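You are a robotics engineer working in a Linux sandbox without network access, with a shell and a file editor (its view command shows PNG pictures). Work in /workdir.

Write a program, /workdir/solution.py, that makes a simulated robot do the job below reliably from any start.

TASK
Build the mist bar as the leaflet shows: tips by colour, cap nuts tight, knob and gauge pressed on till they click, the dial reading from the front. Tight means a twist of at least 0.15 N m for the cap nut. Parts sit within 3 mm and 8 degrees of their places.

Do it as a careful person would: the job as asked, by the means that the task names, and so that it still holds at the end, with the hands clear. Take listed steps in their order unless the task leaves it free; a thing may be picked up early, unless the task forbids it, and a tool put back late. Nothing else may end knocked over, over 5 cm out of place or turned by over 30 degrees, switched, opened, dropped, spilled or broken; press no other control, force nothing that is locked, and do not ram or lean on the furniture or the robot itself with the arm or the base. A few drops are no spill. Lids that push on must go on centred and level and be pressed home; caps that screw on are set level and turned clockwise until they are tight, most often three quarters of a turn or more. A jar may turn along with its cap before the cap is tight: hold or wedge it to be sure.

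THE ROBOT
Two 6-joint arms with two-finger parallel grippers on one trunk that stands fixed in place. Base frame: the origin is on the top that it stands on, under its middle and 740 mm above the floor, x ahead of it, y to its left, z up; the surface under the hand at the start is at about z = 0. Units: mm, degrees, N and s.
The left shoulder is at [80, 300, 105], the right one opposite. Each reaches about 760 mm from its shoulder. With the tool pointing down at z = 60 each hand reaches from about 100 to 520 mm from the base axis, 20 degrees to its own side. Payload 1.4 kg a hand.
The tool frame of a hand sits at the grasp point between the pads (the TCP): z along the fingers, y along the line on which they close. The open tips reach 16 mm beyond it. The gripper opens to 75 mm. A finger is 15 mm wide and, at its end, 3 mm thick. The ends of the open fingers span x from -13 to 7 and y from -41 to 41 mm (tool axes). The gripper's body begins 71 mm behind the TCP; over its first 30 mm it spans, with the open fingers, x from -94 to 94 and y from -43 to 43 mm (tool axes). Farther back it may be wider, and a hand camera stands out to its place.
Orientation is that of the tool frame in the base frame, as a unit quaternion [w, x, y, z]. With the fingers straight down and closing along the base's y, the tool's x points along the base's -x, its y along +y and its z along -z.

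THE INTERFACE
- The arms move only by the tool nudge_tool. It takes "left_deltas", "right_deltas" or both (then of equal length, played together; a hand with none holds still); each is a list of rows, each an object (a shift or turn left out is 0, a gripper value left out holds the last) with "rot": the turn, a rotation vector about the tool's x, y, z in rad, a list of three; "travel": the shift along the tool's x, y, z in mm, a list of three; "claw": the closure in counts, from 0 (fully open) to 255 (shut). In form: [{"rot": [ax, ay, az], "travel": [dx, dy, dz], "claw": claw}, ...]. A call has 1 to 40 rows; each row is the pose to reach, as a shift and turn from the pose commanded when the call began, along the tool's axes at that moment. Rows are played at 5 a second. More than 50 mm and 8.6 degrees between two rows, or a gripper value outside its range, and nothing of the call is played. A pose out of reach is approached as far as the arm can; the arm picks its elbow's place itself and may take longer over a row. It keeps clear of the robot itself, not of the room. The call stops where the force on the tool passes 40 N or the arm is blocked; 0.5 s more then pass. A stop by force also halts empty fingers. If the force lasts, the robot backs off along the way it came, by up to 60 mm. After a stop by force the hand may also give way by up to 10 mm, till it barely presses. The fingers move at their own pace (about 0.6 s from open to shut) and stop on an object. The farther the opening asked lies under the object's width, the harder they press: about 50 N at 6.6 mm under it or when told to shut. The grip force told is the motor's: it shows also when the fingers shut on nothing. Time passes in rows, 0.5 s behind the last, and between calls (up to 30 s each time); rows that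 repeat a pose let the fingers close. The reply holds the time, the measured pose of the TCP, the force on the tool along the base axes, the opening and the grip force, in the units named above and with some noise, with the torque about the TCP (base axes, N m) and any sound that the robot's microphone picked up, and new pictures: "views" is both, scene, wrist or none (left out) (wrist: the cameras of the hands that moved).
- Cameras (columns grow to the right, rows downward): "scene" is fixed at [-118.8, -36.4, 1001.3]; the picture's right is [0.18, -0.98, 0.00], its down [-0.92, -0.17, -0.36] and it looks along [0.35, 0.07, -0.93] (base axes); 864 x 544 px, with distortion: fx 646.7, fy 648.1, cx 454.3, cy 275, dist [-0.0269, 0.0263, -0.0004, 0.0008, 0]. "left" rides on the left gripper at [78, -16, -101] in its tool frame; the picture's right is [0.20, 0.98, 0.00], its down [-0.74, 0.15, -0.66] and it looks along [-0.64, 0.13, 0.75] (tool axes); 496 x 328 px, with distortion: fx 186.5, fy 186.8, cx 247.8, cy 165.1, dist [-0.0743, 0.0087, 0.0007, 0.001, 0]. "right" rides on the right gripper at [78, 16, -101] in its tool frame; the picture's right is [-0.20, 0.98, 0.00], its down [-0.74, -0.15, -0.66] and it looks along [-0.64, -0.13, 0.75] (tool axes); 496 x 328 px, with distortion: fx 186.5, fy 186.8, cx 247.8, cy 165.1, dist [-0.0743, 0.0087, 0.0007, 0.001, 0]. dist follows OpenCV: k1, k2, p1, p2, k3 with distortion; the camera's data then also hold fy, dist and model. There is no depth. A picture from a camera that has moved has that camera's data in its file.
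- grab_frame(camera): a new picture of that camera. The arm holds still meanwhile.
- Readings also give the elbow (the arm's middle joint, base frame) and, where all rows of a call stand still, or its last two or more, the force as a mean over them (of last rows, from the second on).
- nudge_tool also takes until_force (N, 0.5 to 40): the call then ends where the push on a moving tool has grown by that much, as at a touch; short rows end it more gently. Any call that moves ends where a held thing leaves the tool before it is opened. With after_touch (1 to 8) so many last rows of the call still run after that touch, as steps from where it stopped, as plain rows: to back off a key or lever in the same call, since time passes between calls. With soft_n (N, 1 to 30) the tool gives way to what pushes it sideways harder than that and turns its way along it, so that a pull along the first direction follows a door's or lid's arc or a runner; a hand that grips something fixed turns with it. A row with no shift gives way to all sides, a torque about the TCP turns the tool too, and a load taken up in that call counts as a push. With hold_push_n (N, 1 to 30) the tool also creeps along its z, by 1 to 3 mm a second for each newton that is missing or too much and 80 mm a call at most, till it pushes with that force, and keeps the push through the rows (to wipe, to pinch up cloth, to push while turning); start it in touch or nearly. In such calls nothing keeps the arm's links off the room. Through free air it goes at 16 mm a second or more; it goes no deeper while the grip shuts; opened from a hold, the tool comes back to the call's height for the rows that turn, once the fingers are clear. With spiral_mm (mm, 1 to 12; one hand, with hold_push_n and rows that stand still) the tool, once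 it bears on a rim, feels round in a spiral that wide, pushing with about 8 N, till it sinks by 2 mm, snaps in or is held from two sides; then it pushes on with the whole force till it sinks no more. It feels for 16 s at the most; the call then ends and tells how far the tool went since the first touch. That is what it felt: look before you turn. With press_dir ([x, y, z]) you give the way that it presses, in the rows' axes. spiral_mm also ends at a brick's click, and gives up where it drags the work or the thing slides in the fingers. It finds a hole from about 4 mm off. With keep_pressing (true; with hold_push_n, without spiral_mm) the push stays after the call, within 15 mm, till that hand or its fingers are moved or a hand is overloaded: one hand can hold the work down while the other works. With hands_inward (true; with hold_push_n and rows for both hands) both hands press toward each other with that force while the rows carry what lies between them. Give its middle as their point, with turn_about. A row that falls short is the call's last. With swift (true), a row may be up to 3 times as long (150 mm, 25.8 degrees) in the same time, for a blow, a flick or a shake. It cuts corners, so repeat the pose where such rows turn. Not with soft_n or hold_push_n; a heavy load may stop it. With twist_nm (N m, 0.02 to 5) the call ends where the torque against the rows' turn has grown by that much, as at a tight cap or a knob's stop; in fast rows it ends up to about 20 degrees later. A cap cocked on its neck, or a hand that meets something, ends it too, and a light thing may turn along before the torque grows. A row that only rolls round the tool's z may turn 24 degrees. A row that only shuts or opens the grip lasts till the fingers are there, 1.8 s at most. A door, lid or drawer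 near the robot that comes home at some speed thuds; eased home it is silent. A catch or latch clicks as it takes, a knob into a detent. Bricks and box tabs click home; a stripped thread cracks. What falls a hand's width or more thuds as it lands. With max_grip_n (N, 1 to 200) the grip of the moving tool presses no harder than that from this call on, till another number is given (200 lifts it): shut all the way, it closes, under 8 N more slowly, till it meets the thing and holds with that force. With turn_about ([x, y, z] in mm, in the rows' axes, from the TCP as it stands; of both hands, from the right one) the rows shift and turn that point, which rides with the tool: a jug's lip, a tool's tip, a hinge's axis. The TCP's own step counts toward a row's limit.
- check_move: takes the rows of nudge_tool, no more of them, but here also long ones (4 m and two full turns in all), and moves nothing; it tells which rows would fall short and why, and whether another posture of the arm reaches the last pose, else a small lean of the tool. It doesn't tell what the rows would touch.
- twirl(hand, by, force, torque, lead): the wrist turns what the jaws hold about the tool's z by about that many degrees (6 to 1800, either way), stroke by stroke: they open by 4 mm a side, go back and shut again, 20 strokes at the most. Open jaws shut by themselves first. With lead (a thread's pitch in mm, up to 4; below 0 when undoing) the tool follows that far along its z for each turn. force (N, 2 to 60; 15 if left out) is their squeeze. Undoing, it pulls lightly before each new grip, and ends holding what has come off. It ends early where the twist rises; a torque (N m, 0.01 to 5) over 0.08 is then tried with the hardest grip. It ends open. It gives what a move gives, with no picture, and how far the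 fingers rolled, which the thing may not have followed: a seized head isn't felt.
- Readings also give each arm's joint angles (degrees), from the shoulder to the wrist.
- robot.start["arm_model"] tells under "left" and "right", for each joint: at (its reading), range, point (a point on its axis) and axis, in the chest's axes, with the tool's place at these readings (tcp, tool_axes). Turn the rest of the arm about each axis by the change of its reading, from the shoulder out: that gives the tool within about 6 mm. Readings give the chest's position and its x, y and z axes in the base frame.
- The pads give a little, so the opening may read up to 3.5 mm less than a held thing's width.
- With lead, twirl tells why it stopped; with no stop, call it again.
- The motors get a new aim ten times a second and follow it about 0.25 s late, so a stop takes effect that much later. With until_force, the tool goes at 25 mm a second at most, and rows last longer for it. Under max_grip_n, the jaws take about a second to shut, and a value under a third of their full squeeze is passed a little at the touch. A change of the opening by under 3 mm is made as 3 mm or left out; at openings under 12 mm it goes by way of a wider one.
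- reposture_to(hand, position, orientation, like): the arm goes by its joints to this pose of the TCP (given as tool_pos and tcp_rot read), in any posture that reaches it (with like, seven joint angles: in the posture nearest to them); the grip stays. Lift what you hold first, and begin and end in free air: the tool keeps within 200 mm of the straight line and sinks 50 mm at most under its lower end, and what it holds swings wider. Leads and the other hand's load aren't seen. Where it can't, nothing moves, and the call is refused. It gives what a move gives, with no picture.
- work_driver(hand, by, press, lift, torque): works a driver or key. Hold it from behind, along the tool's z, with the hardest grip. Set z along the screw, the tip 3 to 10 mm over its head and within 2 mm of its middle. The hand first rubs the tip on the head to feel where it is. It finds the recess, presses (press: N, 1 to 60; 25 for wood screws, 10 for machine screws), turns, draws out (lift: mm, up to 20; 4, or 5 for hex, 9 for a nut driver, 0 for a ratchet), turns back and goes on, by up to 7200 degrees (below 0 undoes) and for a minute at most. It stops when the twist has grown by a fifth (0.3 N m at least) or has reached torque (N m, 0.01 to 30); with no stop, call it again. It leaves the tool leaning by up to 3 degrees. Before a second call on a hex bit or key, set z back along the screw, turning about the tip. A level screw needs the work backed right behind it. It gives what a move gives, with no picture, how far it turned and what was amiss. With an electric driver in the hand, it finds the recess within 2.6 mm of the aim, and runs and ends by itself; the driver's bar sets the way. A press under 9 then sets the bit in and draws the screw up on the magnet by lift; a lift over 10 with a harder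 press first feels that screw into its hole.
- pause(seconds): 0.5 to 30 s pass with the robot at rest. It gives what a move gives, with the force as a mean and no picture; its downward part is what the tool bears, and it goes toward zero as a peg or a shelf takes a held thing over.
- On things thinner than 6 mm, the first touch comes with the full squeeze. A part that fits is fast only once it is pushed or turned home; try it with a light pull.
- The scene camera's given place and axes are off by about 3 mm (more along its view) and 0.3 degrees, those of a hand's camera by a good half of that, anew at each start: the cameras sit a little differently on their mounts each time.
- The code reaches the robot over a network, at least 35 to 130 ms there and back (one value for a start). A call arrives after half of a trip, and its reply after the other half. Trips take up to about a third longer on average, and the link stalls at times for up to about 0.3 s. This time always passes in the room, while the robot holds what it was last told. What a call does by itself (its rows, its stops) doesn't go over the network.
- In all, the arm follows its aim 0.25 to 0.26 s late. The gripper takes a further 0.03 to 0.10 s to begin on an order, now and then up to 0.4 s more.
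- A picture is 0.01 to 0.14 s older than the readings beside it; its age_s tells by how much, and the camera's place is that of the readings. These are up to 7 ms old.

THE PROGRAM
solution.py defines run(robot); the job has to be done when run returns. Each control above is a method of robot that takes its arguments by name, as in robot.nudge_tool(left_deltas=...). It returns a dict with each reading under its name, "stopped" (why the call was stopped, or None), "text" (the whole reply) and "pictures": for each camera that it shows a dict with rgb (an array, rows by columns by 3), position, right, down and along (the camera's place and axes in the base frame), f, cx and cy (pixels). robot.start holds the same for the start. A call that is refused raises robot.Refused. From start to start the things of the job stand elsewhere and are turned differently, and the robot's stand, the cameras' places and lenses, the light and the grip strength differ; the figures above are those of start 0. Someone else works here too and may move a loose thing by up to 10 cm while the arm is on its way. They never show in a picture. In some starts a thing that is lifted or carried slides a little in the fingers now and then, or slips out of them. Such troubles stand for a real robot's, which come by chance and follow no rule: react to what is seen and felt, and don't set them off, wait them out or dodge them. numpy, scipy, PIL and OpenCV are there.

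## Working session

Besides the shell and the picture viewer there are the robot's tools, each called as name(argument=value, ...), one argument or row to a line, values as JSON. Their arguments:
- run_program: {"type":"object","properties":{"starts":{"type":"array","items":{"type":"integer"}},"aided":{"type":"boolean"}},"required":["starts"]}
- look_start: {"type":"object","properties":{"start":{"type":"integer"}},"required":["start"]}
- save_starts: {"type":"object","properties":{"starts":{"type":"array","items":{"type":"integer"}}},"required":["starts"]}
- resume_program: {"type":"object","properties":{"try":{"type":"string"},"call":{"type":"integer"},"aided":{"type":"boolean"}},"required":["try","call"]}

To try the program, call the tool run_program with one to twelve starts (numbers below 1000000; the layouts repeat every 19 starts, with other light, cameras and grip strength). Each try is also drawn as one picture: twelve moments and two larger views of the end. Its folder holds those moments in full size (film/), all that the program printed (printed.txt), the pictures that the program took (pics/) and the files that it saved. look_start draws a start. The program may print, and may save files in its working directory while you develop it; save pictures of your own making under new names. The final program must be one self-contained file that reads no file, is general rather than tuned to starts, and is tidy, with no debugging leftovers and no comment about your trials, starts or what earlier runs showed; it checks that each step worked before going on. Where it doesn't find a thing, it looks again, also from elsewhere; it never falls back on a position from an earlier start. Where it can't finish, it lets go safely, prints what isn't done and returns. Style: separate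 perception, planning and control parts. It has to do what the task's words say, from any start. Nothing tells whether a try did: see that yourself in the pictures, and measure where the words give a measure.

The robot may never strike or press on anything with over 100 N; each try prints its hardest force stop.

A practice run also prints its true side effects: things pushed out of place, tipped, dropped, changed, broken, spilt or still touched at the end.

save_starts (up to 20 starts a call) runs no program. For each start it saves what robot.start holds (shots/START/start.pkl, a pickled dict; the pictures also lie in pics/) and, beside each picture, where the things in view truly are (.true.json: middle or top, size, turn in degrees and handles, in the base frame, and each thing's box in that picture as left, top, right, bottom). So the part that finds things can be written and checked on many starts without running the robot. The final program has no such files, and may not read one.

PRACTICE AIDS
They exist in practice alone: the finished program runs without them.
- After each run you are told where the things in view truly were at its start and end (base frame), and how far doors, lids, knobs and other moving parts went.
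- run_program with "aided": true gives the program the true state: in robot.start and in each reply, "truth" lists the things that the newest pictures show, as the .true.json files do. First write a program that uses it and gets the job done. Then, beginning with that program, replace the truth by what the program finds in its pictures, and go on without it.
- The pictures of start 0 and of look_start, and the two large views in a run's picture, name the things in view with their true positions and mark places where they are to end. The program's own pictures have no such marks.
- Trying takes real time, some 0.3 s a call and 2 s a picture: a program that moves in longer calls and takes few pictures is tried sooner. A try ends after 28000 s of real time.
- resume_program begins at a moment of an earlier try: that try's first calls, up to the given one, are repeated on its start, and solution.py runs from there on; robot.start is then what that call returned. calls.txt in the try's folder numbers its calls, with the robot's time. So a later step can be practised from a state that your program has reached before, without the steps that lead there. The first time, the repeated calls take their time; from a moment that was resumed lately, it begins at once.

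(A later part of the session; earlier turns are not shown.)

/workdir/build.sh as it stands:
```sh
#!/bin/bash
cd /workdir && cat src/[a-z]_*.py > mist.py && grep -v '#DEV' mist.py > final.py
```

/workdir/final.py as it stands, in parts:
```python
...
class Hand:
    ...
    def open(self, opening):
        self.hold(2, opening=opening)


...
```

```bash
cd /workdir; cat src/h_*.py src/i_*.py src/j_*.py
```

```text
# =============================================================================
# Control: looking around, taking parts and putting them in
# =============================================================================

# Where the left hand looks from, as x, y, z, yaw and tilt; the right hand mirrors them.
INNER_VIEWS = [(260, 300, 135, 0, 0), (230, 120, 135, 0, 0), (200, 150, 135, -100, 0), (200, 0, 130, -90, 0),
               (260, -10, 125, 35, 8)]
OUTER_VIEWS = [(320, 0, 120, -30, 10), (340, 110, 130, 0, 0), (340, 190, 130, -85, -8), (330, 330, 135, 15, 0),
               (320, 480, 130, 10, 10), (240, 490, 135, 70, 0), (170, 420, 125, 100, 0)]
VIEW_CHANGES = [(0, 0, 0, 0, 0), (-45, 35, -10, 30, 0), (30, -35, 0, -30, 10), (-70, -20, -10, -40, -10)]
PARKED = 230, 360, 140, 20, 0


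def view_pose(hand, x, y, z, yaw, tilt):
    side = np.sign(hand.arm.base[1])
    return pose((x, side * y, z), pointing(side * rad(yaw), rad(tilt)))


def view_poses(hand, views, change):
    return [view_pose(hand, *view) for view in np.add(views, change)]


class Worker:
    """Moves the two hands over the table, one at a time."""

    def __init__(self, robot):
        self.hands = [Hand(robot, side) for side in ("left", "right")]
        self.scene = Scene([hand.arm for hand in self.hands])
        self.planner = Planner(self.scene, [hand.arm for hand in self.hands])
        self.busy, self.view_changes = None, itertools.cycle(VIEW_CHANGES)

    def hand_of(self, arm):
        return next(hand for hand in self.hands if hand.arm is arm)

    def travel(self, hand, tool, held=(), **options):
        """Takes the hand over the things on the table to above a pose, after parking the other hand."""
        other = next(each for each in self.hands if each is not hand)
        if self.busy is other:
            self.travel(other, view_pose(other, *PARKED))
        self.busy = hand
        if above(hand.tool, held)[2, 3] > hand.tool[2, 3] + 6:
            hand.glide(above(hand.tool, held), 100)
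        solids = self.scene.solids() + arm_solids(other.arm, other.joints, other.opening)
        end = hand.arm.solve(above(tool, held))
        path = route(hand.arm, hand.joints, end, solids)
        hand.follow(path + hand.aim_for(end) - end, 200, **options)

    def views(self, hand, tools, opening=0):
        """Pictures from those of some tool poses that have room."""
        pictures = []
        for tool in tools:
            reached = hand.arm.tool(hand.arm.solve(tool))
            if self.scene.on_table(tool[:3, 3], 50) and room_around(hand.arm, reached[None], (0,), self.scene.solids())[0] > 15:
                with contextlib.suppress(Trouble):
                    self.travel(hand, tool, opening=opening, look=True)
                    pictures.append(hand.look())
        return pictures

    def survey(self):
        """Looks over the whole table, calibrates the arms and finds the things. Tells whether the bar was found."""
        scene, pictures = self.scene, [hand.look() for hand in self.hands]
        for change in itertools.islice(self.view_changes, len(VIEW_CHANGES)):
            for hand in self.hands:
                tools = view_poses(hand, INNER_VIEWS, change)
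                pictures += self.views(hand, tools[:1], 75) + self.views(hand, tools[1:2], 20) + self.views(hand, tools[2:])
            if scene.calibrate(pictures):
                scene.leaflet = find_leaflet(top_view(pictures, 3, scene.robot_solids + scene.bar.solids()))
            for hand, order in zip(self.hands[::-1], (1, -1)):
                pictures += self.views(hand, view_poses(hand, OUTER_VIEWS[::order], change))
            if scene.calibrate(pictures) and min(scene.port_sightings(hand.arm) for hand in self.hands) >= 8:
                trace('sightings', [scene.port_sightings(hand.arm) for hand in self.hands], 'bar yaw %.1f' % deg(heading_of(scene.bar.pose[:, 0])))  #DEV
                scene.find_fixtures(pictures)
                scene.find_parts(pictures)
                scene.refine_calibration(pictures)
                return True
        return False

    def look_again(self):
        """Forgets where the loose parts were and finds them anew, each time from other places. Returns the pictures."""
        scene, pictures = self.scene, []
        change = next(self.view_changes)
        for hand in sorted(self.hands, key=lambda hand: hand is not self.busy):
            pictures += self.views(hand, view_poses(hand, INNER_VIEWS + OUTER_VIEWS, change))
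        scene.find_fixtures(pictures)
        scene.find_parts(pictures)
        return pictures

    def park(self):
        with contextlib.suppress(Trouble):
            if self.busy:
                self.travel(self.busy, view_pose(self.busy, *PARKED))


# =============================================================================
# Control: taking a part and putting it in its place
# =============================================================================

class Handler:
    """Carries out one move of one part."""

    HOVER = 2.5          # height over a rim from which the part is aimed
    PROBE = 5.0          # how far the aim goes under a rim; the soft arm turns that into about 3 N
    CAUGHT = 2.5         # depth under the rim that shows that the part has found its way in
    NUT_TORQUE = 0.25    # N m; well over what counts as tight
    LEAST_STROKES = 9    # quarter turns that a cap nut takes before it can be home

    def __init__(self, worker, move):
        self.worker, self.scene, self.move = worker, worker.scene, move
        self.hand, self.kind, self.hold = worker.hand_of(move.arm), move.part.kind, None
        self.view = None  # the last picture with a good view of the part where it lay

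    # ---- Taking, carrying and putting down

    def arrive(self, tool, held=(), opening=None):
        self.worker.travel(self.hand, tool, held, opening=opening)
        self.hand.relax()

    def sighted(self, reach):
        """The part, where the newest good view of it shows it."""
        part, solids = self.move.part, self.scene.solids(without=self.move.part)
        if nearest_views([self.hand.look()], part.middle, solids, 1):
            self.view = self.hand.look()
        return located(part, [self.view], solids, reach) if self.view else part

    def track(self, tool, reach=6):
        """The grasp, following the part to where the hand's camera shows it."""
        case('track', self)  #DEV
        part, seen = self.move.part, self.sighted(reach)
        trace('   track %.2f' % seen.score, local(self.hand, seen.middle - part.middle), truth(self.kind, seen.middle), None if self.view is self.hand.look() else 'old')  #DEV
        if seen.score < FAIR_SCORE:
            raise Trouble(f"the {self.kind.name} is not where it was")
        tool, part.pose = seen.pose @ inverse(part.pose) @ tool, seen.pose
        return tool

    def feel_floor(self, tool):
        """The grasp, corrected in height by touching what the part rests on, if the fingertips come that near to it."""
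        hand, part = self.hand, self.move.part
        floor, solids = self.scene.floor_at(part.middle), self.scene.solids(without=part)
        gap = fingertip_height(tool) - floor
        if gap > 10 or room_around(hand.arm, raised(tool, 1 - gap)[None], (self.move.opening,), solids)[0] < 0.5:
            return tool
        hand.glide(raised(tool, 3 - gap), 40)
        hand.inch(hand.tool[:3, 3], (tool[2, 3] - gap - 7 - hand.tool[2, 3]) * Z_AXIS, SHOULDER, 4)
        error = np.clip(fingertip_height(hand.tool) - floor, -4, 4)
        trace('  floor', round(gap, 1), 'err %.1f' % error, hand.reply[hand.side + '_force'])  #DEV
        part.pose = raised(part.pose, error)
        return raised(tool, error)

    def approach(self):
        """Brings the open fingers round the part."""
        hand = self.hand
        self.arrive(self.move.grasp, opening=self.move.opening)
        tool = self.track(self.move.grasp)
        hand.glide(raised(tool, 22), 100, look=True)
        tool = self.feel_floor(self.track(tool))
        for attempt in range(6):
            miss = tool[:3, 3] - hand.tool[:3, 3]
            if attempt and norm(miss[:2]) < 1.2 and abs(miss[2]) < 0.7:
                break
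            if norm(miss) > 4:
                hand.glide(tool, look=True)
            else:
                hand.inch(hand.tool[:3, 3], miss, SHOULDER + WRIST, look=True)
            tool = self.track(tool, 4)
        trace('  take tries', attempt, 'miss', miss)  #DEV
        if fingertip_height(self.move.grasp) < self.scene.floor_at(tool[:3, 3]) + 1.1:
            hand.inch(hand.tool[:3, 3], -3 * Z_AXIS, SHOULDER, 2)  # a flat part is caught only right at the floor

    def take(self):
        hand, part = self.hand, self.move.part
        self.approach()
        hand.close(self.kind.grip.force)
        if abs(hand.opening - self.kind.grip.width + 1) > 3.5:
            raise Trouble(f"the fingers did not close on the {self.kind.name}")
        case('closed', self)  #DEV
        self.hold = Hold(hand.look(), self.sighted(4))
        trace('  closed %.1f' % hand.opening, 'mid', apply(self.hold.frame, self.kind.shape.middle), truth(self.kind, part.middle))  #DEV
        self.scene.loose.remove(part)
        hand.glide(raised(hand.tool, 30), 60, look=True)
        self.check_hold()
        if part.keyed:
            self.hold.frame = self.hold.frame @ flat_pose(0, 0, needle_turn([(hand.look(), self.held_pose())]))

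    @property
    def holding(self):
        return self.hold is not None and self.hand.opening > self.kind.grip.width / 3

    def check_hold(self):
        """Makes sure that the part is still held, and follows any slip."""
        if not self.holding:
            raise Trouble(f"the {self.kind.name} has slipped out of the fingers")
        case('slip', self)  #DEV
        self.hold.follow_slip(self.hand.look(), self.scene.solids())

    def held_pose(self):
        """The part's pose in the newest picture."""
        case('held', self)  #DEV
        frame = self.hold.seen_in(self.hand.look(), self.scene.solids()) if self.holding else None
        if frame is None:
            raise Trouble(f"the {self.kind.name} is not seen in the fingers")
        return frame

    def release_for(self, goals):
        """The best tool pose that brings the part, as it is held now, to one of some poses.

        On the table it is set down as near to such a pose as the arm can turn it.
        """
        for lean in rad(np.arange(0, 91, 15) if is_on_table(goals[0]) else [0]):
            cost, tool = min((self.worker.planner.release(self.move.part, self.hand.arm, inverse(self.hold.frame), goal, lean)
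                              for goal in goals), key=cost_of)
            if np.isfinite(cost):
                return tool
        raise Trouble(f"the {self.kind.name} can't be set down the way it is held")

    def carry(self, goals, height):
        """Brings the part to a height above one of some poses. Returns the tool's pose for setting it there."""
        for _ in range(3):
            tool, before = self.release_for(goals), self.hold.frame
            self.arrive(raised(tool, height), [self.hold.corners()])
            self.check_hold()
            if angle_between(before[:3, 2], self.hold.frame[:3, 2]) < rad(2):
                break
        trace('  carry', yt(tool), calls())  #DEV
        tool = shifted(tool, tool[:3, :3] @ (before - self.hold.frame)[:3, 3])
        self.hand.glide(raised(tool, height), 80, look=True)
        return tool

    def put_down(self, goals):
        """Sets the part on the table, at one of some poses."""
        hand = self.hand
        tool = self.carry(goals, 10)
        hand.glide(raised(tool, 3), 40)
        hand.inch(hand.tool[:3, 3], (tool[2, 3] - 5 - hand.tool[2, 3]) * Z_AXIS, SHOULDER, 4)
        expected = Part(self.kind, hand.tool @ self.hold.frame)
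        self.let_go()
        pictures = [hand.look()]
        hand.glide(above(hand.tool), 100, look=True)
        pictures.append(hand.look())
        part = self.scene.examine(self.kind, expected.middle, pictures, likely_axis=expected.axis)
        trace('  put down', round(part.score, 2), part.axis, truth(self.kind, part.middle))  #DEV
        if part.score < FAIR_SCORE:
            raise Trouble(f"the {self.kind.name} did not stay where it was put")
        self.scene.add_loose(part, pictures)

    def let_go(self):
        """Opens the fingers, at first just enough for the part to settle between them, and draws them off."""
        self.hold = None
        self.hand.ease()
        for spare in (1.5, 8) if self.hand.opening > 2 else ():
            self.hand.open(self.kind.grip.width + spare)
        self.hand.glide(raised(self.hand.tool, 24), 60, look=True)

    def give_up(self):
        """Frees the hand after a trouble: what it still holds goes back onto the table."""
        with contextlib.suppress(Trouble):
            self.hand.ease()
        for goals in self.worker.planner.resting_places(self.move.part) if self.holding else []:
            with contextlib.suppress(Trouble):
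                if self.holding:
                    return self.put_down(goals)
        with contextlib.suppress(Trouble):
            self.let_go()

    # ---- Fitting

    def miss(self, port):
        """The part's foot, and the way from there to the middle of the rim, as the newest picture shows them."""
        frame = self.held_pose()
        mouth = self.scene.mouth(self.hand.look(), port, [(self.kind.shape, frame)])
        self.shown = frame, mouth  #DEV
        return frame[:3, 3], mouth + self.kind.fit.entry * Z_AXIS - frame[:3, 3]

    @property
    def depth(self):
        """How far the part's foot is under the rim."""
        return self.kind.fit.entry - (self.hand.tool @ self.hold.frame)[2, 3]

    def level_axes(self):
        """Level directions along and across the camera's line of sight."""
        across = unit(self.hand.tool[:3, 1] * (1, 1, 0))
        return np.array([np.cross(across, Z_AXIS), across])

    def touch_down(self, port, aside, tolerance=0.45):
        """Aims at the rim's middle, or `aside` it, and lowers the part till it rests."""
        hand = self.hand
        for attempt in range(8):
            foot, miss = self.miss(port)
            falling = hand.slopes(foot)[SHOULDER[0]]
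            across = (miss + aside @ self.level_axes() - falling * miss[2] / falling[2]) * (1, 1, 0)
            hovering = abs(miss[2] + self.HOVER) < 1.2
            if hovering and norm(across) < tolerance * (1 + attempt / 6) or attempt == 7:
                break
            if hovering and norm(across) < 2.5:
                hand.inch(foot, across, WRIST, look=True)
            else:
                hand.inch(foot, across + (miss[2] + self.HOVER) * Z_AXIS, SHOULDER + WRIST, look=True)
        trace('   hover', attempt, local(hand, miss), 'lean %.0f' % deg(angle_between(self.shown[0][:3, 2], Z_AXIS)), truth(self.kind, apply(self.shown[0], self.kind.shape.middle) - self.shown[1] + self.scene.port(port)[:3, 3] * (1, 1, 0), hand))  #DEV
        hand.inch(foot, (miss[2] - self.PROBE - 2 * (not self.hold.height_known)) * Z_AXIS, SHOULDER, 3)

    def back_off(self, port):
        """Lifts the part off the rim on which it stands, after noting how high it sits in the fingers."""
        foot, miss = self.miss(port)
        self.hold.stands_at(self.hand.look(), self.held_pose(), foot[2] + miss[2])
        trace('   rim z %.1f' % miss[2], 'then', local(self.hand, self.miss(port)[1]), truth(self.kind, apply(self.shown[0], self.kind.shape.middle) - self.shown[1] + self.scene.port(port)[:3, 3] * (1, 1, 0), self.hand))  #DEV
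        self.hand.inch(foot, self.HOVER * Z_AXIS, SHOULDER, look=True)

    def engage(self, port):
        """Gets the part started in or on its place. Tells whether that worked."""
        hand, fit = self.hand, self.kind.fit
        self.carry([self.move.goal], fit.entry - fit.seat + 10)
        hand.glide(shifted(hand.tool, self.miss(port)[1] + 5 * Z_AXIS), 40, look=True)
        search = HoleSearch()
        for _ in range(8):
            if not self.hold.height_known:
                self.touch_down(port, np.array([0, 4.0]), 1.0)
                self.back_off(port)
            self.touch_down(port, search.next_place())
            if 0.7 < self.depth < self.CAUGHT + 1:
                hand.wiggle()
            trace('  peck %.1f' % self.depth, hand.reply[hand.side + '_force'])  #DEV
            if self.depth > self.CAUGHT:
                return True
            search.rule_out(self.level_axes() @ -self.miss(port)[1])
            shot(self, port)  #DEV
            if self.depth < 0.7:
                self.back_off(port)
            else:
                hand.inch(hand.tool[:3, 3], (self.depth + self.HOVER) * Z_AXIS, SHOULDER, look=True)
        self.hold.height_known = False
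        return False

    def sink(self):
        """Lowers the engaged part as far as the fingers allow."""
        hand, fit = self.hand, self.kind.fit
        for attempt in range(4):
            short = fit.entry - fit.release - self.depth
            if short < 1 + attempt / 2 or attempt > 1 and short < 0.4 * self.depth:
                trace('  sunk', attempt, '%.1f' % short, 'tips %.1f' % apply(hand.tool, FINGERTIP)[:, 2].min(), truth(self.kind, apply(hand.tool @ self.hold.frame, self.kind.shape.middle), hand))  #DEV
                return
            hand.glide(raised(hand.tool, -short - 2), 15)
            if attempt:
                hand.wiggle()
        raise Trouble(f"the {self.kind.name} jams")

    def snap_home(self, clicks):
        """Presses the engaged part till the hand has heard more than so many clicks."""
        self.hand.glide(raised(self.hand.tool, self.depth + self.kind.fit.seat - self.kind.fit.entry), 15)
        for force in (5, 10, 15, 19, 23, 27, 31, 34):
            if self.hand.clicks > clicks:
                trace('  snapped before', force, yaw_of(self.kind, self.hand.tool[:3, 3]))  #DEV
                return
            self.hand.press(force)
        if self.hand.clicks == clicks:
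            raise Trouble(f"the {self.kind.name} does not click")

    def stroke_from(self, tool, axis):
        """Joint readings that turn the tool anticlockwise about the upright z of a frame."""
        return self.hand.arm.solve(np.array([axis @ flat_pose(0, 0, angle) @ inverse(axis) @ tool for angle in STROKE]))

    def set_on_thread(self, port):
        """Lowers the cap nut over the tip and turns it backward, so that it drops onto its thread.

        Returns the joint readings of that backward stroke.
        """
        hand, fit = self.hand, self.kind.fit
        self.carry([self.move.goal], fit.entry - fit.seat + 32)
        for height in (28, 12, 3):
            hand.glide(shifted(hand.tool, self.miss(port)[1] + height * Z_AXIS), 40, look=True)
        foot, miss = self.miss(port)
        axis = pose(foot + miss + (fit.release - fit.entry) * Z_AXIS)
        stroke = self.stroke_from(shifted(hand.tool, axis[:3, 3] - foot), axis)
        hand.follow(hand.pushing(stroke[:1], 2), 15)
        hand.follow(hand.pushing(stroke, 2))
        for attempt in range(4):
            trace('  depth %.1f' % self.depth, truth(self.kind, axis[:3, 3] + 12 * Z_AXIS, hand))  #DEV
            if self.depth > self.CAUGHT + 1:
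                self.hold = None
                return stroke
            if attempt:
                self.back_off(port)
                self.touch_down(port, np.zeros(2))
            hand.wiggle()
        raise Trouble("the cap nut does not drop onto its thread")

    def binds_in(self, stroke):
        """Turns the cap nut clockwise with a fresh grip. Tells whether it met the full torque or threw the fingers off."""
        hand = self.hand
        hand.ease()
        hand.open(self.kind.grip.width + 9)
        hand.follow(stroke[np.abs(stroke - hand.joints).sum(1).argmin():])
        hand.close(45)
        try:
            hand.follow(hand.pushing(stroke[::-1], 2), twist_nm=self.NUT_TORQUE)
        except Stopped as stop:
            if "torque" not in str(stop) and "left the tool" not in str(stop):
                raise
            trace('   turned %.0f' % deg(hand.joints[5] - stroke[-1, 5]), hand.opening, yaw_of(self.kind, self.move.goal[:3, 3]))  #DEV
            return True
        if len(stroke) < 7: trace('   short lag %.1f' % deg(hand.aim - hand.joints)[5], hand.opening, yaw_of(self.kind, self.move.goal[:3, 3]))  #DEV
        return hand.reply[hand.side + "_ft_torque"][2] > self.NUT_TORQUE

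    def screw_tight(self, stroke, least_strokes):
        """Turns the cap nut, stroke by stroke, till it binds twice in a row or three times in all."""
        binds = []
        for count in range(20):
            binds.append(self.binds_in(stroke[-3:] if any(binds[-1:]) else stroke) and count >= least_strokes)
            if count < 1 or count > 10: trace('  stroke', count, self.hand.tool[:3, 3], yt(self.hand.tool), truth(self.kind, self.move.goal[:3, 3] + 12 * Z_AXIS, self.hand), yaw_of(self.kind, self.move.goal[:3, 3]), heard(self.hand))  #DEV
            if self.hand.opening < self.kind.grip.width / 2 and not binds[-1]:
                raise Trouble("the fingers have lost the cap nut")
            if sum(binds[-2:]) == 2 or sum(binds) == 3 or self.hand.opening < self.kind.grip.width / 2:
                return
        raise Trouble("the cap nut does not get tight")

    def screw_on(self):
        """Tightens a cap nut that stands on its port already."""
        move = self.move
        move.grasp = move.part.pose @ inverse(move.goal) @ move.release
        self.approach()
        axis = pose(move.part.pose[:3, 3])
        self.screw_tight(self.stroke_from(raised(self.hand.tool, self.kind.fit.release - axis[2, 3]), axis), 0)
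        self.scene.loose.remove(move.part)
        self.let_go()

    def install(self, port):
        """Puts the part in or on a port in the way that its kind takes."""
        clicks = self.hand.clicks
        if self.kind is NUT:
            self.screw_tight(self.set_on_thread(port), self.LEAST_STROKES)
        elif not any(self.engage(port) for _ in range(2)):
            raise Trouble(f"the {self.kind.name} does not go in")
        elif self.kind in FASTENED:
            self.snap_home(clicks)
        else:
            self.sink()
        self.let_go()


# =============================================================================
# The job
# =============================================================================

MOVES_PER_STEP = 10


def leaflet_steps(patch_colours):
    """The steps in the leaflet's order, each a kind of part and its port."""
    tips = [TIPS[colour] for colour in patch_colours]
    nozzles = [step for kinds in ([STRAINER] * 3, [SEAL] * 3, tips, [NUT] * 3) for step in zip(kinds, NOZZLE_PORTS)]
    return nozzles + [(SPOOL, VALVE_PORT), (KNOB, VALVE_PORT), (GAUGE, GAUGE_PORT)]


def is_home(part):
    return part is not None and part.pose[2, 3] < part.kind.fit.seat + 3


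def try_move(worker, move, port):
    """Carries out a move. Tells whether the part was fitted (True), put down (None) or met with trouble (False)."""
    handler = Handler(worker, move)
    trace(move.part.kind.name, port, handler.hand.side, yt(move.grasp), yt(move.release), 'cost %.1f' % move.cost, move.part.middle, '->', move.goal[:3, 3], 'call', calls())  #DEV
    try:
        if move.part.kind is NUT and flat_distance(move.part.middle, move.goal[:3, 3]) < 5 and not is_on_table(move.goal):
            handler.screw_on()
            return True
        handler.take()
        if is_on_table(move.goal):
            return handler.put_down([move.goal])
        handler.install(port)
        return True
    except Trouble as trouble:
        print(f"Trying again, as {trouble}.")
        trace('TROUBLE', trouble, calls())  #DEV
        worker.planner.failures.append(move)
        handler.give_up()
        return False


def do_step(worker, kind, port, later_ports):
    """Brings one part to its port, finding it anew after any trouble. Tells whether it is seen to be home."""
    scene = worker.scene
    for _ in range(MOVES_PER_STEP):
        move = worker.planner.next_move(kind, [scene.seat_of(kind, each) for each in (port, *later_ports)])
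        if not move: trace('NO MOVE', kind.name, [(p.middle, p.axis) for p in scene.loose if p.kind is kind])  #DEV
        fitted_now = try_move(worker, move, port) if move else False
        if fitted_now is None:
            continue
        if fitted_now: snap(worker.busy, [(kind.shape, scene.seat_of(kind, port))], scene.port(port)[:3, 3] + (0, 0, 10), 'home'); trace('  home?', truth(kind, apply(scene.seat_of(kind, port), kind.shape.middle), worker.busy), yaw_of(kind, scene.port(port)[:3, 3]))  #DEV
        if fitted_now and is_home(scene.seen_on(port, kind, [worker.busy.look()])):
            return True
        trace('LOOK AGAIN', calls())  #DEV
        pictures = worker.look_again()
        part = scene.find_on(port, kind, pictures)
        if is_home(part) and (fitted_now or kind not in FASTENED):
            return True
        if part:
            scene.loose.append(part)
    return False


def run(robot):
    worker = Worker(robot)
    if not worker.survey():
        print("Not done: the bar was not found.")
        return
    steps, blocked = leaflet_steps(worker.scene.patch_colours), set()
    for number, (kind, port) in enumerate(steps, 1):
        later_ports = [other for each, other in steps[number:] if each is kind and other not in blocked]
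        if port not in blocked and do_step(worker, kind, port, later_ports):
            worker.scene.stacks[port].append(Part(kind, worker.scene.seat_of(kind, port)))
        else:
            blocked.add(port)
            print(f"Not done: the {kind.name} on port {port + 1} from the left.")
    worker.park()
```

```bash
cd /workdir; cat zr.py; cat zc.py; cat zq.py; cat dev_solution.py; cat devkit.py; cat tr.sh
```

```text
import sys,glob
from devkit import *
mist.trace=lambda *a:None
D=[]
for run in [os.path.basename(d) for g in sys.argv[1:] for d in sorted(glob.glob(f'runs/{g}*'))]:
    last=None
    for p,part,sc,t,n in cases(run,'track held'):
        if part.kind is not GAUGE or not t or t['tilt']>6 or part.axis[2]<.95: continue
        if n['tag']=='held':
            if last==n['move']: continue
            last=n['move'];h=Hold.__new__(Hold);h.kind=GAUGE;h.frame=n['frame'];h.height_known=False;f=h.seen_in(p,sc.solids())
            if f is None: continue
        else:
            q=located(part,[p],sc.solids(),6);f=q.pose
            if q.score<.9 or norm(q.middle-t['centre'])>6: continue
        a=np.arange(0,360,2);grey=face_brightness(p,f,GAUGE.shape.top,np.arange(0,20,.5),rad(a))
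        true=wrap(rad(t['yaw']+90)-heading_of(f[:,0]))
        D.append(dict(run=run,call=p.call,tag=n['tag'],grey=grey,true=true,dist=norm(p.eye-f[:3,3]),err=deg(wrap(needle_turn([(p,f)])-true)),im=draw(p,[(GAUGE.shape,f)],2,apply(f,(0,0,37)),50)))
pickle.dump(D,open('tmp/needle.pkl','wb'))
for tag in('track','held'):
    e=np.array([d['err'] for d in D if d['tag']==tag]);print(tag,len(e),np.percentile(e,[5,25,50,75,95]),(abs(e)>12).sum())
B=[d for d in D if abs(d['err'])>12];print([(d['run'][4:],d['call'],d['tag'],int(d['err'])) for d in B])
if B: mont([d['im'] for d in B[:24]],8,'tmp/m.png',s=.9)
# replay of look_again: zc.py run [call ...]
import sys,re
from devkit import *
def looks(run):
    lines=open(f'runs/{run}/log.txt',errors='ignore').read().split('\n')
    return [int(l.split()[-1]) for l in lines if l.startswith('LOOK AGAIN')]
def again(run,lo):
    log=load(f'runs/{run}/log.pkl');H={s:Hand(Fake(log[0][2]),s) for s in('left','right')};state=None
    notes=[n for n in pickle.load(open(f'runs/{run}/notes.pkl','rb')) if 'scene' in n]
    for n in notes:
        H[n['side']].arm.errors=n['errors']
        if n['call']<=lo: state=n['scene']
    sc=scene_from(state,[h.arm for h in H.values()]);pics=[]
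    hi=min([c for c in looks(run) if c>lo]+[n['call']-3 for n in notes if n['call']>lo]+[len(log)])
    for i in range(lo,hi):
        n,k,o=log[i];h=H[k['hand']];h.take_in(o)
        if h.picture: h.picture.call=i;pics.append(h.picture)
    return sc,pics,merged_truth([(0,0,{'truth':o.get('truth')}) for _,_,o in log[lo:hi]])
if __name__=='__main__':
    mist.trace=lambda *a:None if not os.environ.get("V") else print(*a)
    run=sys.argv[1]
    for lo in list(map(int,sys.argv[2:])) or looks(run):
        t0=time.time();sc,pics,T=again(run,lo);sc.find_fixtures(pics);sc.find_parts(pics);out=[]
        for f in sc.loose:
            tr=[t for t in T if NAME.get(t['name']) is f.kind];t=min(tr,key=lambda t:norm(f.middle-t['centre'])) if tr else None
            e=norm(f.middle-t['centre']) if t else 999;lean=deg(np.arccos(f.axis[2].clip(-1,1)))
            if e>3 or f.score<1.2 or lean>5 or t['tilt']>5:
                S=sc.solids(f);ss=[sight(v,f.kind.shape,f.pose,S+v.gripper(),1) for v in nearest_views(pics,f.middle,S,5)]
                out.append('%s %.2f %s e%.0f L%.0f/%s '%(f.kind.name,f.score,f.middle.round(),e,lean,t and t['tilt'])+' '.join('%.1f+%.1f'%(s.edge_score,s.colour_score) for s in ss if s))
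        print(run,lo,len(pics),'%.0fs'%(time.time()-t0),'missing',[k.name for k in KINDS if sc.missing(k)],*out,sep='\n    ' if 0 else ' | ',flush=True)
# gauge search in all look-agains: score at the true place vs. what is found
import sys
from zc import *
mist.trace=lambda *a:None
def true_part(t,sc,pics):
    c=np.array(t['centre'])-(1.3,.3,0);sol=sc.solids();best=None
    for yaw in rad(np.arange(0,360,15)) if 5<t['tilt']<175 else [0]:
        R=turn(yaw*Z_AXIS)@turn(rad(t['tilt'])*Y_AXIS);p=Part(GAUGE,pose(c,R)@pose(-GAUGE.shape.middle))
        p=located(p,nearest_views(pics,c,sol,5),sol,3)
        if best is None or p.score>best.score: best=p
    return best
if __name__=='__main__':
  ims=[]
  for a in sys.argv[1:]:
    run,_,cs=a.partition(':')
    for lo in list(map(int,cs.split(','))) if cs else looks(run):
        sc,pics,T=again(run,lo)
        if sum(map(len,sc.stacks))<14: continue
        t=[t for t in T if 'gauge' in t['name']];t0=time.time();sc.find_fixtures(pics);sc.find_parts(pics);dt=time.time()-t0;f=[p for p in sc.loose if p.kind is GAUGE]
        if not t: print(run,lo,'no truth');continue
        t=t[0];e=norm(f[0].middle-t['centre']) if f else 999;L=deg(np.arccos(f[0].axis[2])) if f else 0
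        if e<5.5 and abs(L-t['tilt'])<14 and not cs: continue
        sc.loose=[];g=true_part(t,sc,pics)
        print(run,lo,'%.0fs'%dt,'truth',t['centre'],t['tilt'],'score there %.2f'%g.score,'views',[int(norm(v.eye-g.middle)) for v in nearest_views(pics,g.middle,sc.solids(),5)],'| found',f and '%s L%d %.2f'%(f[0].middle.round(),L,f[0].score),flush=True)
        for v in nearest_views(pics,g.middle,sc.solids(),2): ims.append(draw(v,g.solids(),3,g.middle,40))
  if ims: mont(ims,8,'tmp/m.png',s=.8)
import sys
sys.path.insert(0,'/workdir')
import devkit,mist
def run(robot):
    r=devkit.begin(robot)
    try: mist.run(r)
    finally: devkit.end()
"""development only: recording wrapper, replay helpers, drawing"""
import pickle,os,time,glob
import numpy as np,cv2
import mist
from mist import *
from mont import mont
np.set_printoptions(precision=2,suppress=True,linewidth=190)
class Rec:
    def __init__(s,robot): s.r=robot;s.start=robot.start;s.log=[];s.Refused=robot.Refused;s.f=open('rgb.bin','wb');s.note('start',{},robot.start)
    def note(s,name,k,o):
        o=dict(o)
        if o.get('pictures'):
            o['pictures']={c:dict(v) for c,v in o['pictures'].items()}
            for v in o['pictures'].values():
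                a=np.ascontiguousarray(v['rgb']);v['rgb']=(s.f.tell(),a.shape);s.f.write(a.tobytes())
        s.log.append((name,k,o))
    def __getattr__(s,name):
        def f(**k):
            if len(s.log)>Dev.cap: raise SystemError('too many calls')
            o=getattr(s.r,name)(**k);s.note(name,{a:b for a,b in k.items() if 'deltas' not in a}|{'hand':k.get('hand') or ('left' if 'left_deltas' in k else 'right')},o);return o
        return f
    def save(s,name='log.pkl'): s.f.close();pickle.dump(s.log,open(name,'wb'))
    def truth(s): return merged_truth(s.log)
def load(path):
    log=pickle.load(open(path,'rb'));b=os.path.dirname(path)+'/rgb.bin'
    if os.path.exists(b):
        m=np.memmap(b,'u1','r')
        for n,k,o in log:
            for v in (o.get('pictures') or {}).values():
                at,sh=v['rgb'];v['rgb']=np.asarray(m[at:at+int(np.prod(sh))]).reshape(sh)
    return log
NAME={'green strainer':STRAINER,'black seal':SEAL,'cap nut':NUT,'brass valve spool':SPOOL,'orange valve knob':KNOB,'pressure gauge':GAUGE,**{c+' spray tip':TIPS[c] for c in TIPS}}
def merged_truth(log):
    T=[]
    for n,k,o in log:
        for t in o.get('truth') or []:
            T=[u for u in T if not(u['name']==t['name'] and (norm(np.array(u['centre'])-t['centre'])<8 or t['name'] not in('green strainer','black seal','cap nut')))]+[t]
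    return T
class Fake:
    def __init__(s,start): s.start=start
def replay(path):
    log=load(path);hands={h:Hand(Fake(log[0][2]),h) for h in('left','right')};pics=[]
    for h in hands.values(): h.picture.side=h.side;h.picture.call=0;pics.append(h.picture)
    for i,(n,k,o) in enumerate(log[1:],1):
        if 'left_tool_pos' in o:
            h=hands[k['hand']];h.take_in(o)
            if h.picture: h.picture.side=h.side;h.picture.call=i;pics.append(h.picture)
    return log,hands,pics
def draw(p,items,s=3,around=None,size=40,flip=True):
    im=cv2.resize(np.clip(p.rgb[...,::-1]*(125/p.table_colour[1]),0,255).astype('u1'),None,fx=s,fy=s,interpolation=cv2.INTER_CUBIC)
    for solid,T in items:
        if not p.lens.shows(p.pixels(apply(T,solid.middle)),-30): continue
        for u in outline_of(p,solid,T,[]).pixels: cv2.circle(im,tuple(int(v) for v in np.round(((u+.5)*s-.5)*8)),4,(255,0,255),-1,cv2.LINE_AA,3)
    if around is not None:
        c=p.pixels(around).round().astype(int).clip(size,[495-size,327-size]);im=im[(c[1]-size)*s:(c[1]+size)*s,(c[0]-size)*s:(c[0]+size)*s]
    return im[::-1,::-1] if flip else im
def rim_fit(items):
    """items: (picture, shape, frame, others); prints dr,dz per rim"""
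    from collections import defaultdict
    A=defaultdict(list)
    for p,sh,F,oth in items:
        o=outline_of(p,sh,F,oth)
        if len(o.pixels)<8: continue
        off,w=edge_offsets(p,o.pixels,o.normals,2.0)
        rr=norm(o.points[:,:2],axis=1);rad_=np.c_[unit(o.points[:,:2]),0*rr]
        jr=((p.pixels(apply(F,o.points+.01*rad_))-o.pixels)*o.normals).sum(1)/.01
        jz=((p.pixels(apply(F,o.points+.01*Z_AXIS))-o.pixels)*o.normals).sum(1)/.01
        for i in range(len(rr)):
            m=np.flatnonzero((abs(sh.profile[:,0]-rr[i])<1e-3)&(abs(sh.profile[:,1]-o.points[i,2])<1e-3))
            if len(m): A['rim',*map(float,sh.profile[m[0]])].append((jr[i],jz[i],off[i],w[i]))
            else: A['side',float(round(rr[i])),0].append((jr[i],0,off[i],w[i]))
    for k,a in sorted(A.items()):
        a=np.array(a);x=np.zeros(2)
        for _ in range(10):
            w=a[:,3]/(1+((a[:,2]-a[:,:2]@x)/.5)**2);N=a[:,:2].T@(w[:,None]*a[:,:2])+.01*np.eye(2);x=np.linalg.solve(N,a[:,:2].T@(w*a[:,2]))
        if len(a)>20: print('   ',k,'n',len(a),'w%.2f'%a[:,3].mean(),'dr,dz',x)
def cached_scene(k):
    d=pickle.load(open(f'/workdir/tmp/scene{k}.pkl','rb'));hands={h:Hand(Fake(d['start']),h) for h in('left','right')}
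    for s,h in hands.items(): h.arm.errors=d['errors'][s];h.arm.side=s
    sc=Scene([h.arm for h in hands.values()])
    sc.bar=Fixture([(b,pose()) for b in BAR_BLOCKS]+list(zip(PORT_SHAPES,map(pose,PORT_PLACES))),d['bar']);sc.leaflet=Fixture([(LEAFLET_BLOCK,pose())],d['leaf'])
    sc.boards=[Fixture(BOARD_BLOCKS+BOARD_LAYOUTS[i].pegs,p,BOARD_LAYOUTS[i]) for p,i in d['boards']];sc.loose=[Part(KINDS[i],p,1.5) for i,p in d['parts']];sc.bare_table=d['bare'];sc.patch_colours=TIP_COLOURS
    return hands,sc
def yt(T):
    yaw=heading_of(np.cross(T[:3,1],Z_AXIS));z=T[:3,2]
    return '%d/%d'%(round(deg(yaw)),round(deg(np.arctan2(z[:2]@(np.cos(yaw),np.sin(yaw)),-z[2]))))
def truth_of(r,kind,near):
    T=[t for t in (r.log[-1][2].get('truth') or []) if NAME.get(t['name']) is kind]
    if not T: return None
    t=min(T,key=lambda t:norm(np.array(t['centre'])-near));return t
def tstr(r,kind,near):
    t=truth_of(r,kind,near)
    return 'T?' if t is None or norm(np.array(t['centre'])-near)>40 else 'T%s t%d z%s'%(np.round(np.array(t['centre'])-near,1).tolist(),t['tilt'],t['foot_top_z'])

AIMS=[]
def log_aims():
    old=Hand.play
    def play(s,path,*a,**k):
        before=s.joints.copy();ok=old(s,path,*a,**k);r=s.reply
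        AIMS.append(dict(side=s.side,before=before,aim=np.array(path[-1]),q=s.joints.copy(),F=r[s.side+'_force'],M=r.get(s.side+'_mean force'),T=r[s.side+'_ft_torque'],ok=ok,k=list(k),t=r['time_s'],n=len(path)))
        return ok
    Hand.play=play

class Replay:
    Refused=RuntimeError
    def __init__(s,path): s.log=load(path);s.start=s.log[0][2];s.i=0
    def __getattr__(s,name):
        def f(**k):
            s.i+=1;assert s.log[s.i][0]==name,(s.i,name,s.log[s.i][0]);return s.log[s.i][2]
        return f
def calibrated(path,n=27):
    log,hands,pics=replay(path);sv=[p for p in pics if p.call<n]
    sc=Scene([h.arm for h in hands.values()]);sc.calibrate(sv);sc.find_fixtures(sv);sc.find_parts(sv);sc.refine_calibration(sv)
    return log,hands,{p.call:p for p in pics},sc

class Dev: r=None;log=None;shots=[];cap=2600;notes=[]
def trace(*a): print(*[x for x in a if x is not None],file=Dev.log,flush=True)
def local(hand,v):
    y=unit(hand.tool[:3,1]*(1,1,0));x=np.cross(y,Z_AXIS);return '(%.1f %.1f %.1f)'%(v@x,v@y,v[2])
def truth(kind,near,hand=None):
    t=truth_of(Dev.r,kind,near)
    if t is None or norm(np.array(t['centre'])-near)>40: return 'T?'
    d=np.array(t['centre'])-near
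    return 'T%s t%d z%d-%d'%(local(hand,d-(1.3,.3,0)) if hand else '(%.1f %.1f %.1f)'%tuple(d),t['tilt'],*t['foot_top_z'])
def snap(hand,items,c,tag):
    im=np.ascontiguousarray(draw(hand.look(),items,4,c,36));cv2.putText(im,tag,(3,18),0,.7,(0,255,255),1,cv2.LINE_AA);Dev.shots.append(im)
def shot(h,port): snap(h.hand,[(h.kind.shape,h.shown[0])],h.shown[0][:3,3],h.kind.name[:6]+' %d'%len(Dev.r.log))
def keep(tag,**k): Dev.notes.append(pickle.loads(pickle.dumps(dict(tag=tag,call=len(Dev.r.log)-1,**k))))
def calls(): return len(Dev.r.log)
def yaw_of(kind,near):
    t=truth_of(Dev.r,kind,near);return t and 'yaw %d'%t['yaw']
def heard(hand): return hand.reply['text'].partition('heard:')[2].split('\n')[0]
def begin(robot):
    Dev.r=Rec(robot);Dev.log=open('log.txt','w')
    for f in(trace,local,truth,shot,snap,yt,calls,yaw_of,heard,keep): setattr(mist,f.__name__,f)
    return Dev.r
def end():
    Dev.r.save();pickle.dump(Dev.notes,open('notes.pkl','wb'))
    if Dev.shots: mont(Dev.shots,10,'shots.png',s=.5)

def holds(run):
    """each hold of a run: dict with kind, note, and the list of (picture, note, truth)"""
    log=load(f'/workdir/runs/{run}/log.pkl');notes=pickle.load(open(f'/workdir/runs/{run}/notes.pkl','rb'));out=[]
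    def pic(h,i):
        while not (log[i][2].get('pictures') or {}).get(h.side): i-=1
        h.take_in(log[i][2]);h.picture.call=i;return h.picture
    for n in notes:
        if n['tag']=='hold':
            h=Hand(Fake(log[0][2]),n['side']);h.arm.errors=n['errors'];kind=KINDS[n['kind']]
            sc=Scene([h.arm]);sc.bar=Fixture([(b,pose()) for b in BAR_BLOCKS]+list(zip(PORT_SHAPES,map(pose,PORT_PLACES))),n['bar'])
            sc.stacks=[[Part(KINDS[k],p) for k,p in s] for s in n['stacks']]
            out.append(dict(run=run,kind=kind,note=n,scene=sc,hand=h,seq=[],log=log))
        elif n['tag']!='seen': continue
        p=pic(h,n['call'])
        if out[-1]['seq'] and out[-1]['seq'][-1][0].call==p.call: continue
        c=apply(p.tool@n['grip'],kind.shape.middle)
        T=[t for t in log[p.call][2].get('truth') or [] if NAME.get(t['name']) is kind and norm(np.array(t['centre'])-c)<40]
        out[-1]['seq'].append((p,n,min(T,key=lambda t:norm(np.array(t['centre'])-c)) if T else None))
    return out

def scene_state(sc):
    P=lambda ps:[(KINDS.index(p.kind),p.pose) for p in ps]
    return dict(bar=sc.bar.pose,leaf=sc.leaflet and sc.leaflet.pose,boards=[(b.pose,BOARD_LAYOUTS.index(b.layout)) for b in sc.boards],loose=P(sc.loose),stacks=[P(s) for s in sc.stacks])
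def scene_from(d,arms):
    sc=Scene(arms);P=lambda ps:[Part(KINDS[i],p,1.5) for i,p in ps]
    sc.bar=Fixture([(b,pose()) for b in BAR_BLOCKS]+list(zip(PORT_SHAPES,map(pose,PORT_PLACES))),d['bar']);sc.leaflet=d['leaf'] is not None and Fixture([(LEAFLET_BLOCK,pose())],d['leaf'])
    sc.boards=[Fixture(BOARD_BLOCKS+BOARD_LAYOUTS[i].pegs,p,BOARD_LAYOUTS[i]) for p,i in d['boards']];sc.loose=P(d['loose']);sc.stacks=[P(s) for s in d['stacks']]
    return sc
def case(tag,h,**k):
    h.hand.look()
    keep(tag,kind=KINDS.index(h.kind),side=h.hand.side,errors=h.hand.arm.errors,scene=scene_state(h.scene),part=h.move.part.pose,frame=h.hold and h.hold.frame,move=id(h),**k)
_begin=begin
def begin(robot):
    r=_begin(robot);mist.case=case;return r
def cases(run,tag):
    log=load(f'/workdir/runs/{run}/log.pkl');hands={s:Hand(Fake(log[0][2]),s) for s in('left','right')}
    for n in pickle.load(open(f'/workdir/runs/{run}/notes.pkl','rb')):
        if n['tag'] not in tag.split() or 'scene' not in n: continue
        h=hands[n['side']];h.arm.errors=n['errors'];i=n['call'];h.take_in(log[i][2]);p=h.picture;p.call=i;kind=KINDS[n['kind']]
        sc=scene_from(n['scene'],[x.arm for x in hands.values()])
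        part=Part(kind,n['part'] if n['frame'] is None else p.tool@n['frame']);sc.loose=[x for x in sc.loose if norm(x.pose-n['part'])>1e-6]
        T=[t for t in log[i][2].get('truth') or [] if NAME.get(t['name']) is kind and norm(np.array(t['centre'])-part.middle)<45]
        yield p,part,sc,min(T,key=lambda t:norm(np.array(t['centre'])-part.middle)) if T else None,n
#!/bin/bash
# troubles with the move they belong to; $1 = run glob, $2 = lines of context
for d in runs/$1; do echo "== $d $(grep -a '^sightings' $d/log.txt)"; grep -v "torque grew" $d/log.txt | awk -v n=${2:-1} '/^[a-z ]+ [0-4] (left|right)/{m=$0} {b[NR]=$0} /TROUBLE|NO MOVE/{print m; for(i=NR-n;i<=NR;i++) print "    " b[i]}' | cut -c1-${3:-190}; done
```

```bash
cd /workdir; ./build.sh; cp -r src bak/src_0950; cp final.py solution.py; python -c "import ast,sys;ast.parse(open('solution.py').read())"; grep -n "trace\|truth\|case(" solution.py; sed -i 's/^mist.trace=lambda \*a:None/mist.trace=mist.truth=lambda *a:None/' zr.py; OMP_NUM_THREADS=1 timeout 550 python zr.py 032 034 035
```

```text
track 196 [-12.  -8.  -4.  -2.   4.] 8
held 46 [-135.48   -7.79   -2.56   -0.23    4.78] 4
[('start43', 799, 'track', -13), ('start43', 800, 'track', -13), ('start43', 803, 'held', -139), ('start44', 767, 'held', -136), ('start44', 810, 'track', -14), ('start44', 813, 'held', -137), ('start44', 857, 'track', -13), ('start44', 987, 'track', -130), ('start44', 988, 'track', 137), ('start44', 989, 'track', 145), ('start44', 992, 'held', -130), ('start44', 1436, 'track', -130)]
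```

run_program(
  starts=[45,46],
)

```text
start 45: the program ran to its end; ended at 1175 s after 708 calls; force stops 0; side effects: none; picture: runs/036_start45/film.png
truly, at the start (base frame, mm): green strainer middle [107.0, 180.0, 18.0], turned -64.0 degrees; red spray tip middle [319.0, -384.0, 13.0], turned -112.0 degrees; green strainer middle [362.0, 184.0, 18.0], turned -144.0 degrees; yellow spray tip middle [211.0, -136.0, 9.0], turned 85.0 degrees; green strainer middle [82.0, 113.0, 18.0], turned -75.0 degrees; black seal middle [232.0, 85.0, 14.0], turned -90.0 degrees; blue spray tip middle [355.0, -333.0, 13.0], turned -68.0 degrees; brass valve spool middle [221.0, -239.0, 19.0], turned -146.0 degrees; cap nut middle [295.0, -1.0, 13.0], turned -99.0 degrees; cap nut middle [270.0, -59.0, 13.0], turned 16.0 degrees; cap nut middle [296.0, -198.0, 13.0], turned -112.0 degrees; orange valve knob middle [427.0, 153.0, 9.0], turned 162.0 degrees; pressure gauge middle [381.0, -393.0, 23.0], turned -112.0 degrees; tip board middle [369.0, -345.0, 7.0], turned -112.0 degrees; strainer board middle [258.0, 140.0, 9.0], turned -90.0 degrees; leaflet middle [609.0, 18.0, 133.0], turned -90.0 degrees
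truly, at the end (base frame, mm): red spray tip middle [377.0, 0.0, 66.0], turned -98.0 degrees; yellow spray tip middle [377.0, -60.0, 66.0], turned 68.0 degrees; blue spray tip middle [376.0, -120.0, 66.0], turned -79.0 degrees; cap nut middle [377.0, 0.0, 51.0], turned -165.0 degrees; cap nut middle [377.0, -60.0, 51.0], turned -59.0 degrees; cap nut middle [377.0, -120.0, 51.0], turned -151.0 degrees; orange valve knob middle [377.0, 65.0, 57.0], turned 148.0 degrees; pressure gauge middle [377.0, -185.0, 53.0], turned -86.0 degrees; tip board middle [369.0, -345.0, 7.0], turned -112.0 degrees; strainer board middle [258.0, 140.0, 9.0], turned -90.0 degrees

start 46: the program ran to its end; ended at 1178 s after 698 calls; force stops 0; side effects: none; picture: runs/036_start46/film.png
truly, at the start (base frame, mm): green strainer middle [469.0, 177.0, 18.0], turned -158.0 degrees; red spray tip middle [228.0, -423.0, 13.0], turned -100.0 degrees; green strainer middle [132.0, 39.0, 18.0], turned -40.0 degrees; black seal middle [199.0, 101.0, 14.0], turned -95.0 degrees; yellow spray tip middle [234.0, -297.0, 13.0], turned 76.0 degrees; green strainer middle [366.0, 161.0, 18.0], turned 31.0 degrees; black seal middle [194.0, 46.0, 14.0], turned -95.0 degrees; blue spray tip middle [227.0, -355.0, 13.0], turned -165.0 degrees; brass valve spool middle [273.0, -75.0, 19.0], turned 56.0 degrees; cap nut middle [180.0, -43.0, 13.0], turned -85.0 degrees; cap nut middle [232.0, -229.0, 13.0], turned 95.0 degrees; cap nut middle [224.0, -142.0, 13.0], turned -87.0 degrees; orange valve knob middle [400.0, 78.0, 9.0], turned -121.0 degrees; pressure gauge middle [290.0, -419.0, 23.0], turned -100.0 degrees; tip board middle [269.0, -374.0, 7.0], turned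 -100.0 degrees; leaflet middle [564.0, -186.0, 133.0], turned -88.0 degrees
truly, at the end (base frame, mm): red spray tip middle [327.0, -51.0, 66.0], turned -31.0 degrees; yellow spray tip middle [326.0, -110.0, 66.0], turned 132.0 degrees; blue spray tip middle [327.0, -170.0, 66.0], turned -95.0 degrees; cap nut middle [327.0, -50.0, 51.0], turned -145.0 degrees; cap nut middle [327.0, -170.0, 51.0], turned 104.0 degrees; cap nut middle [327.0, -110.0, 51.0], turned -157.0 degrees; orange valve knob middle [327.0, 15.0, 57.0], turned -91.0 degrees; pressure gauge middle [327.0, -235.0, 53.0], turned -87.0 degrees; tip board middle [269.0, -374.0, 7.0], turned -100.0 degrees; strainer board middle [225.0, 99.0, 9.0], turned -96.0 degrees; leaflet middle [564.0, -186.0, 133.0], turned -88.0 degrees
```

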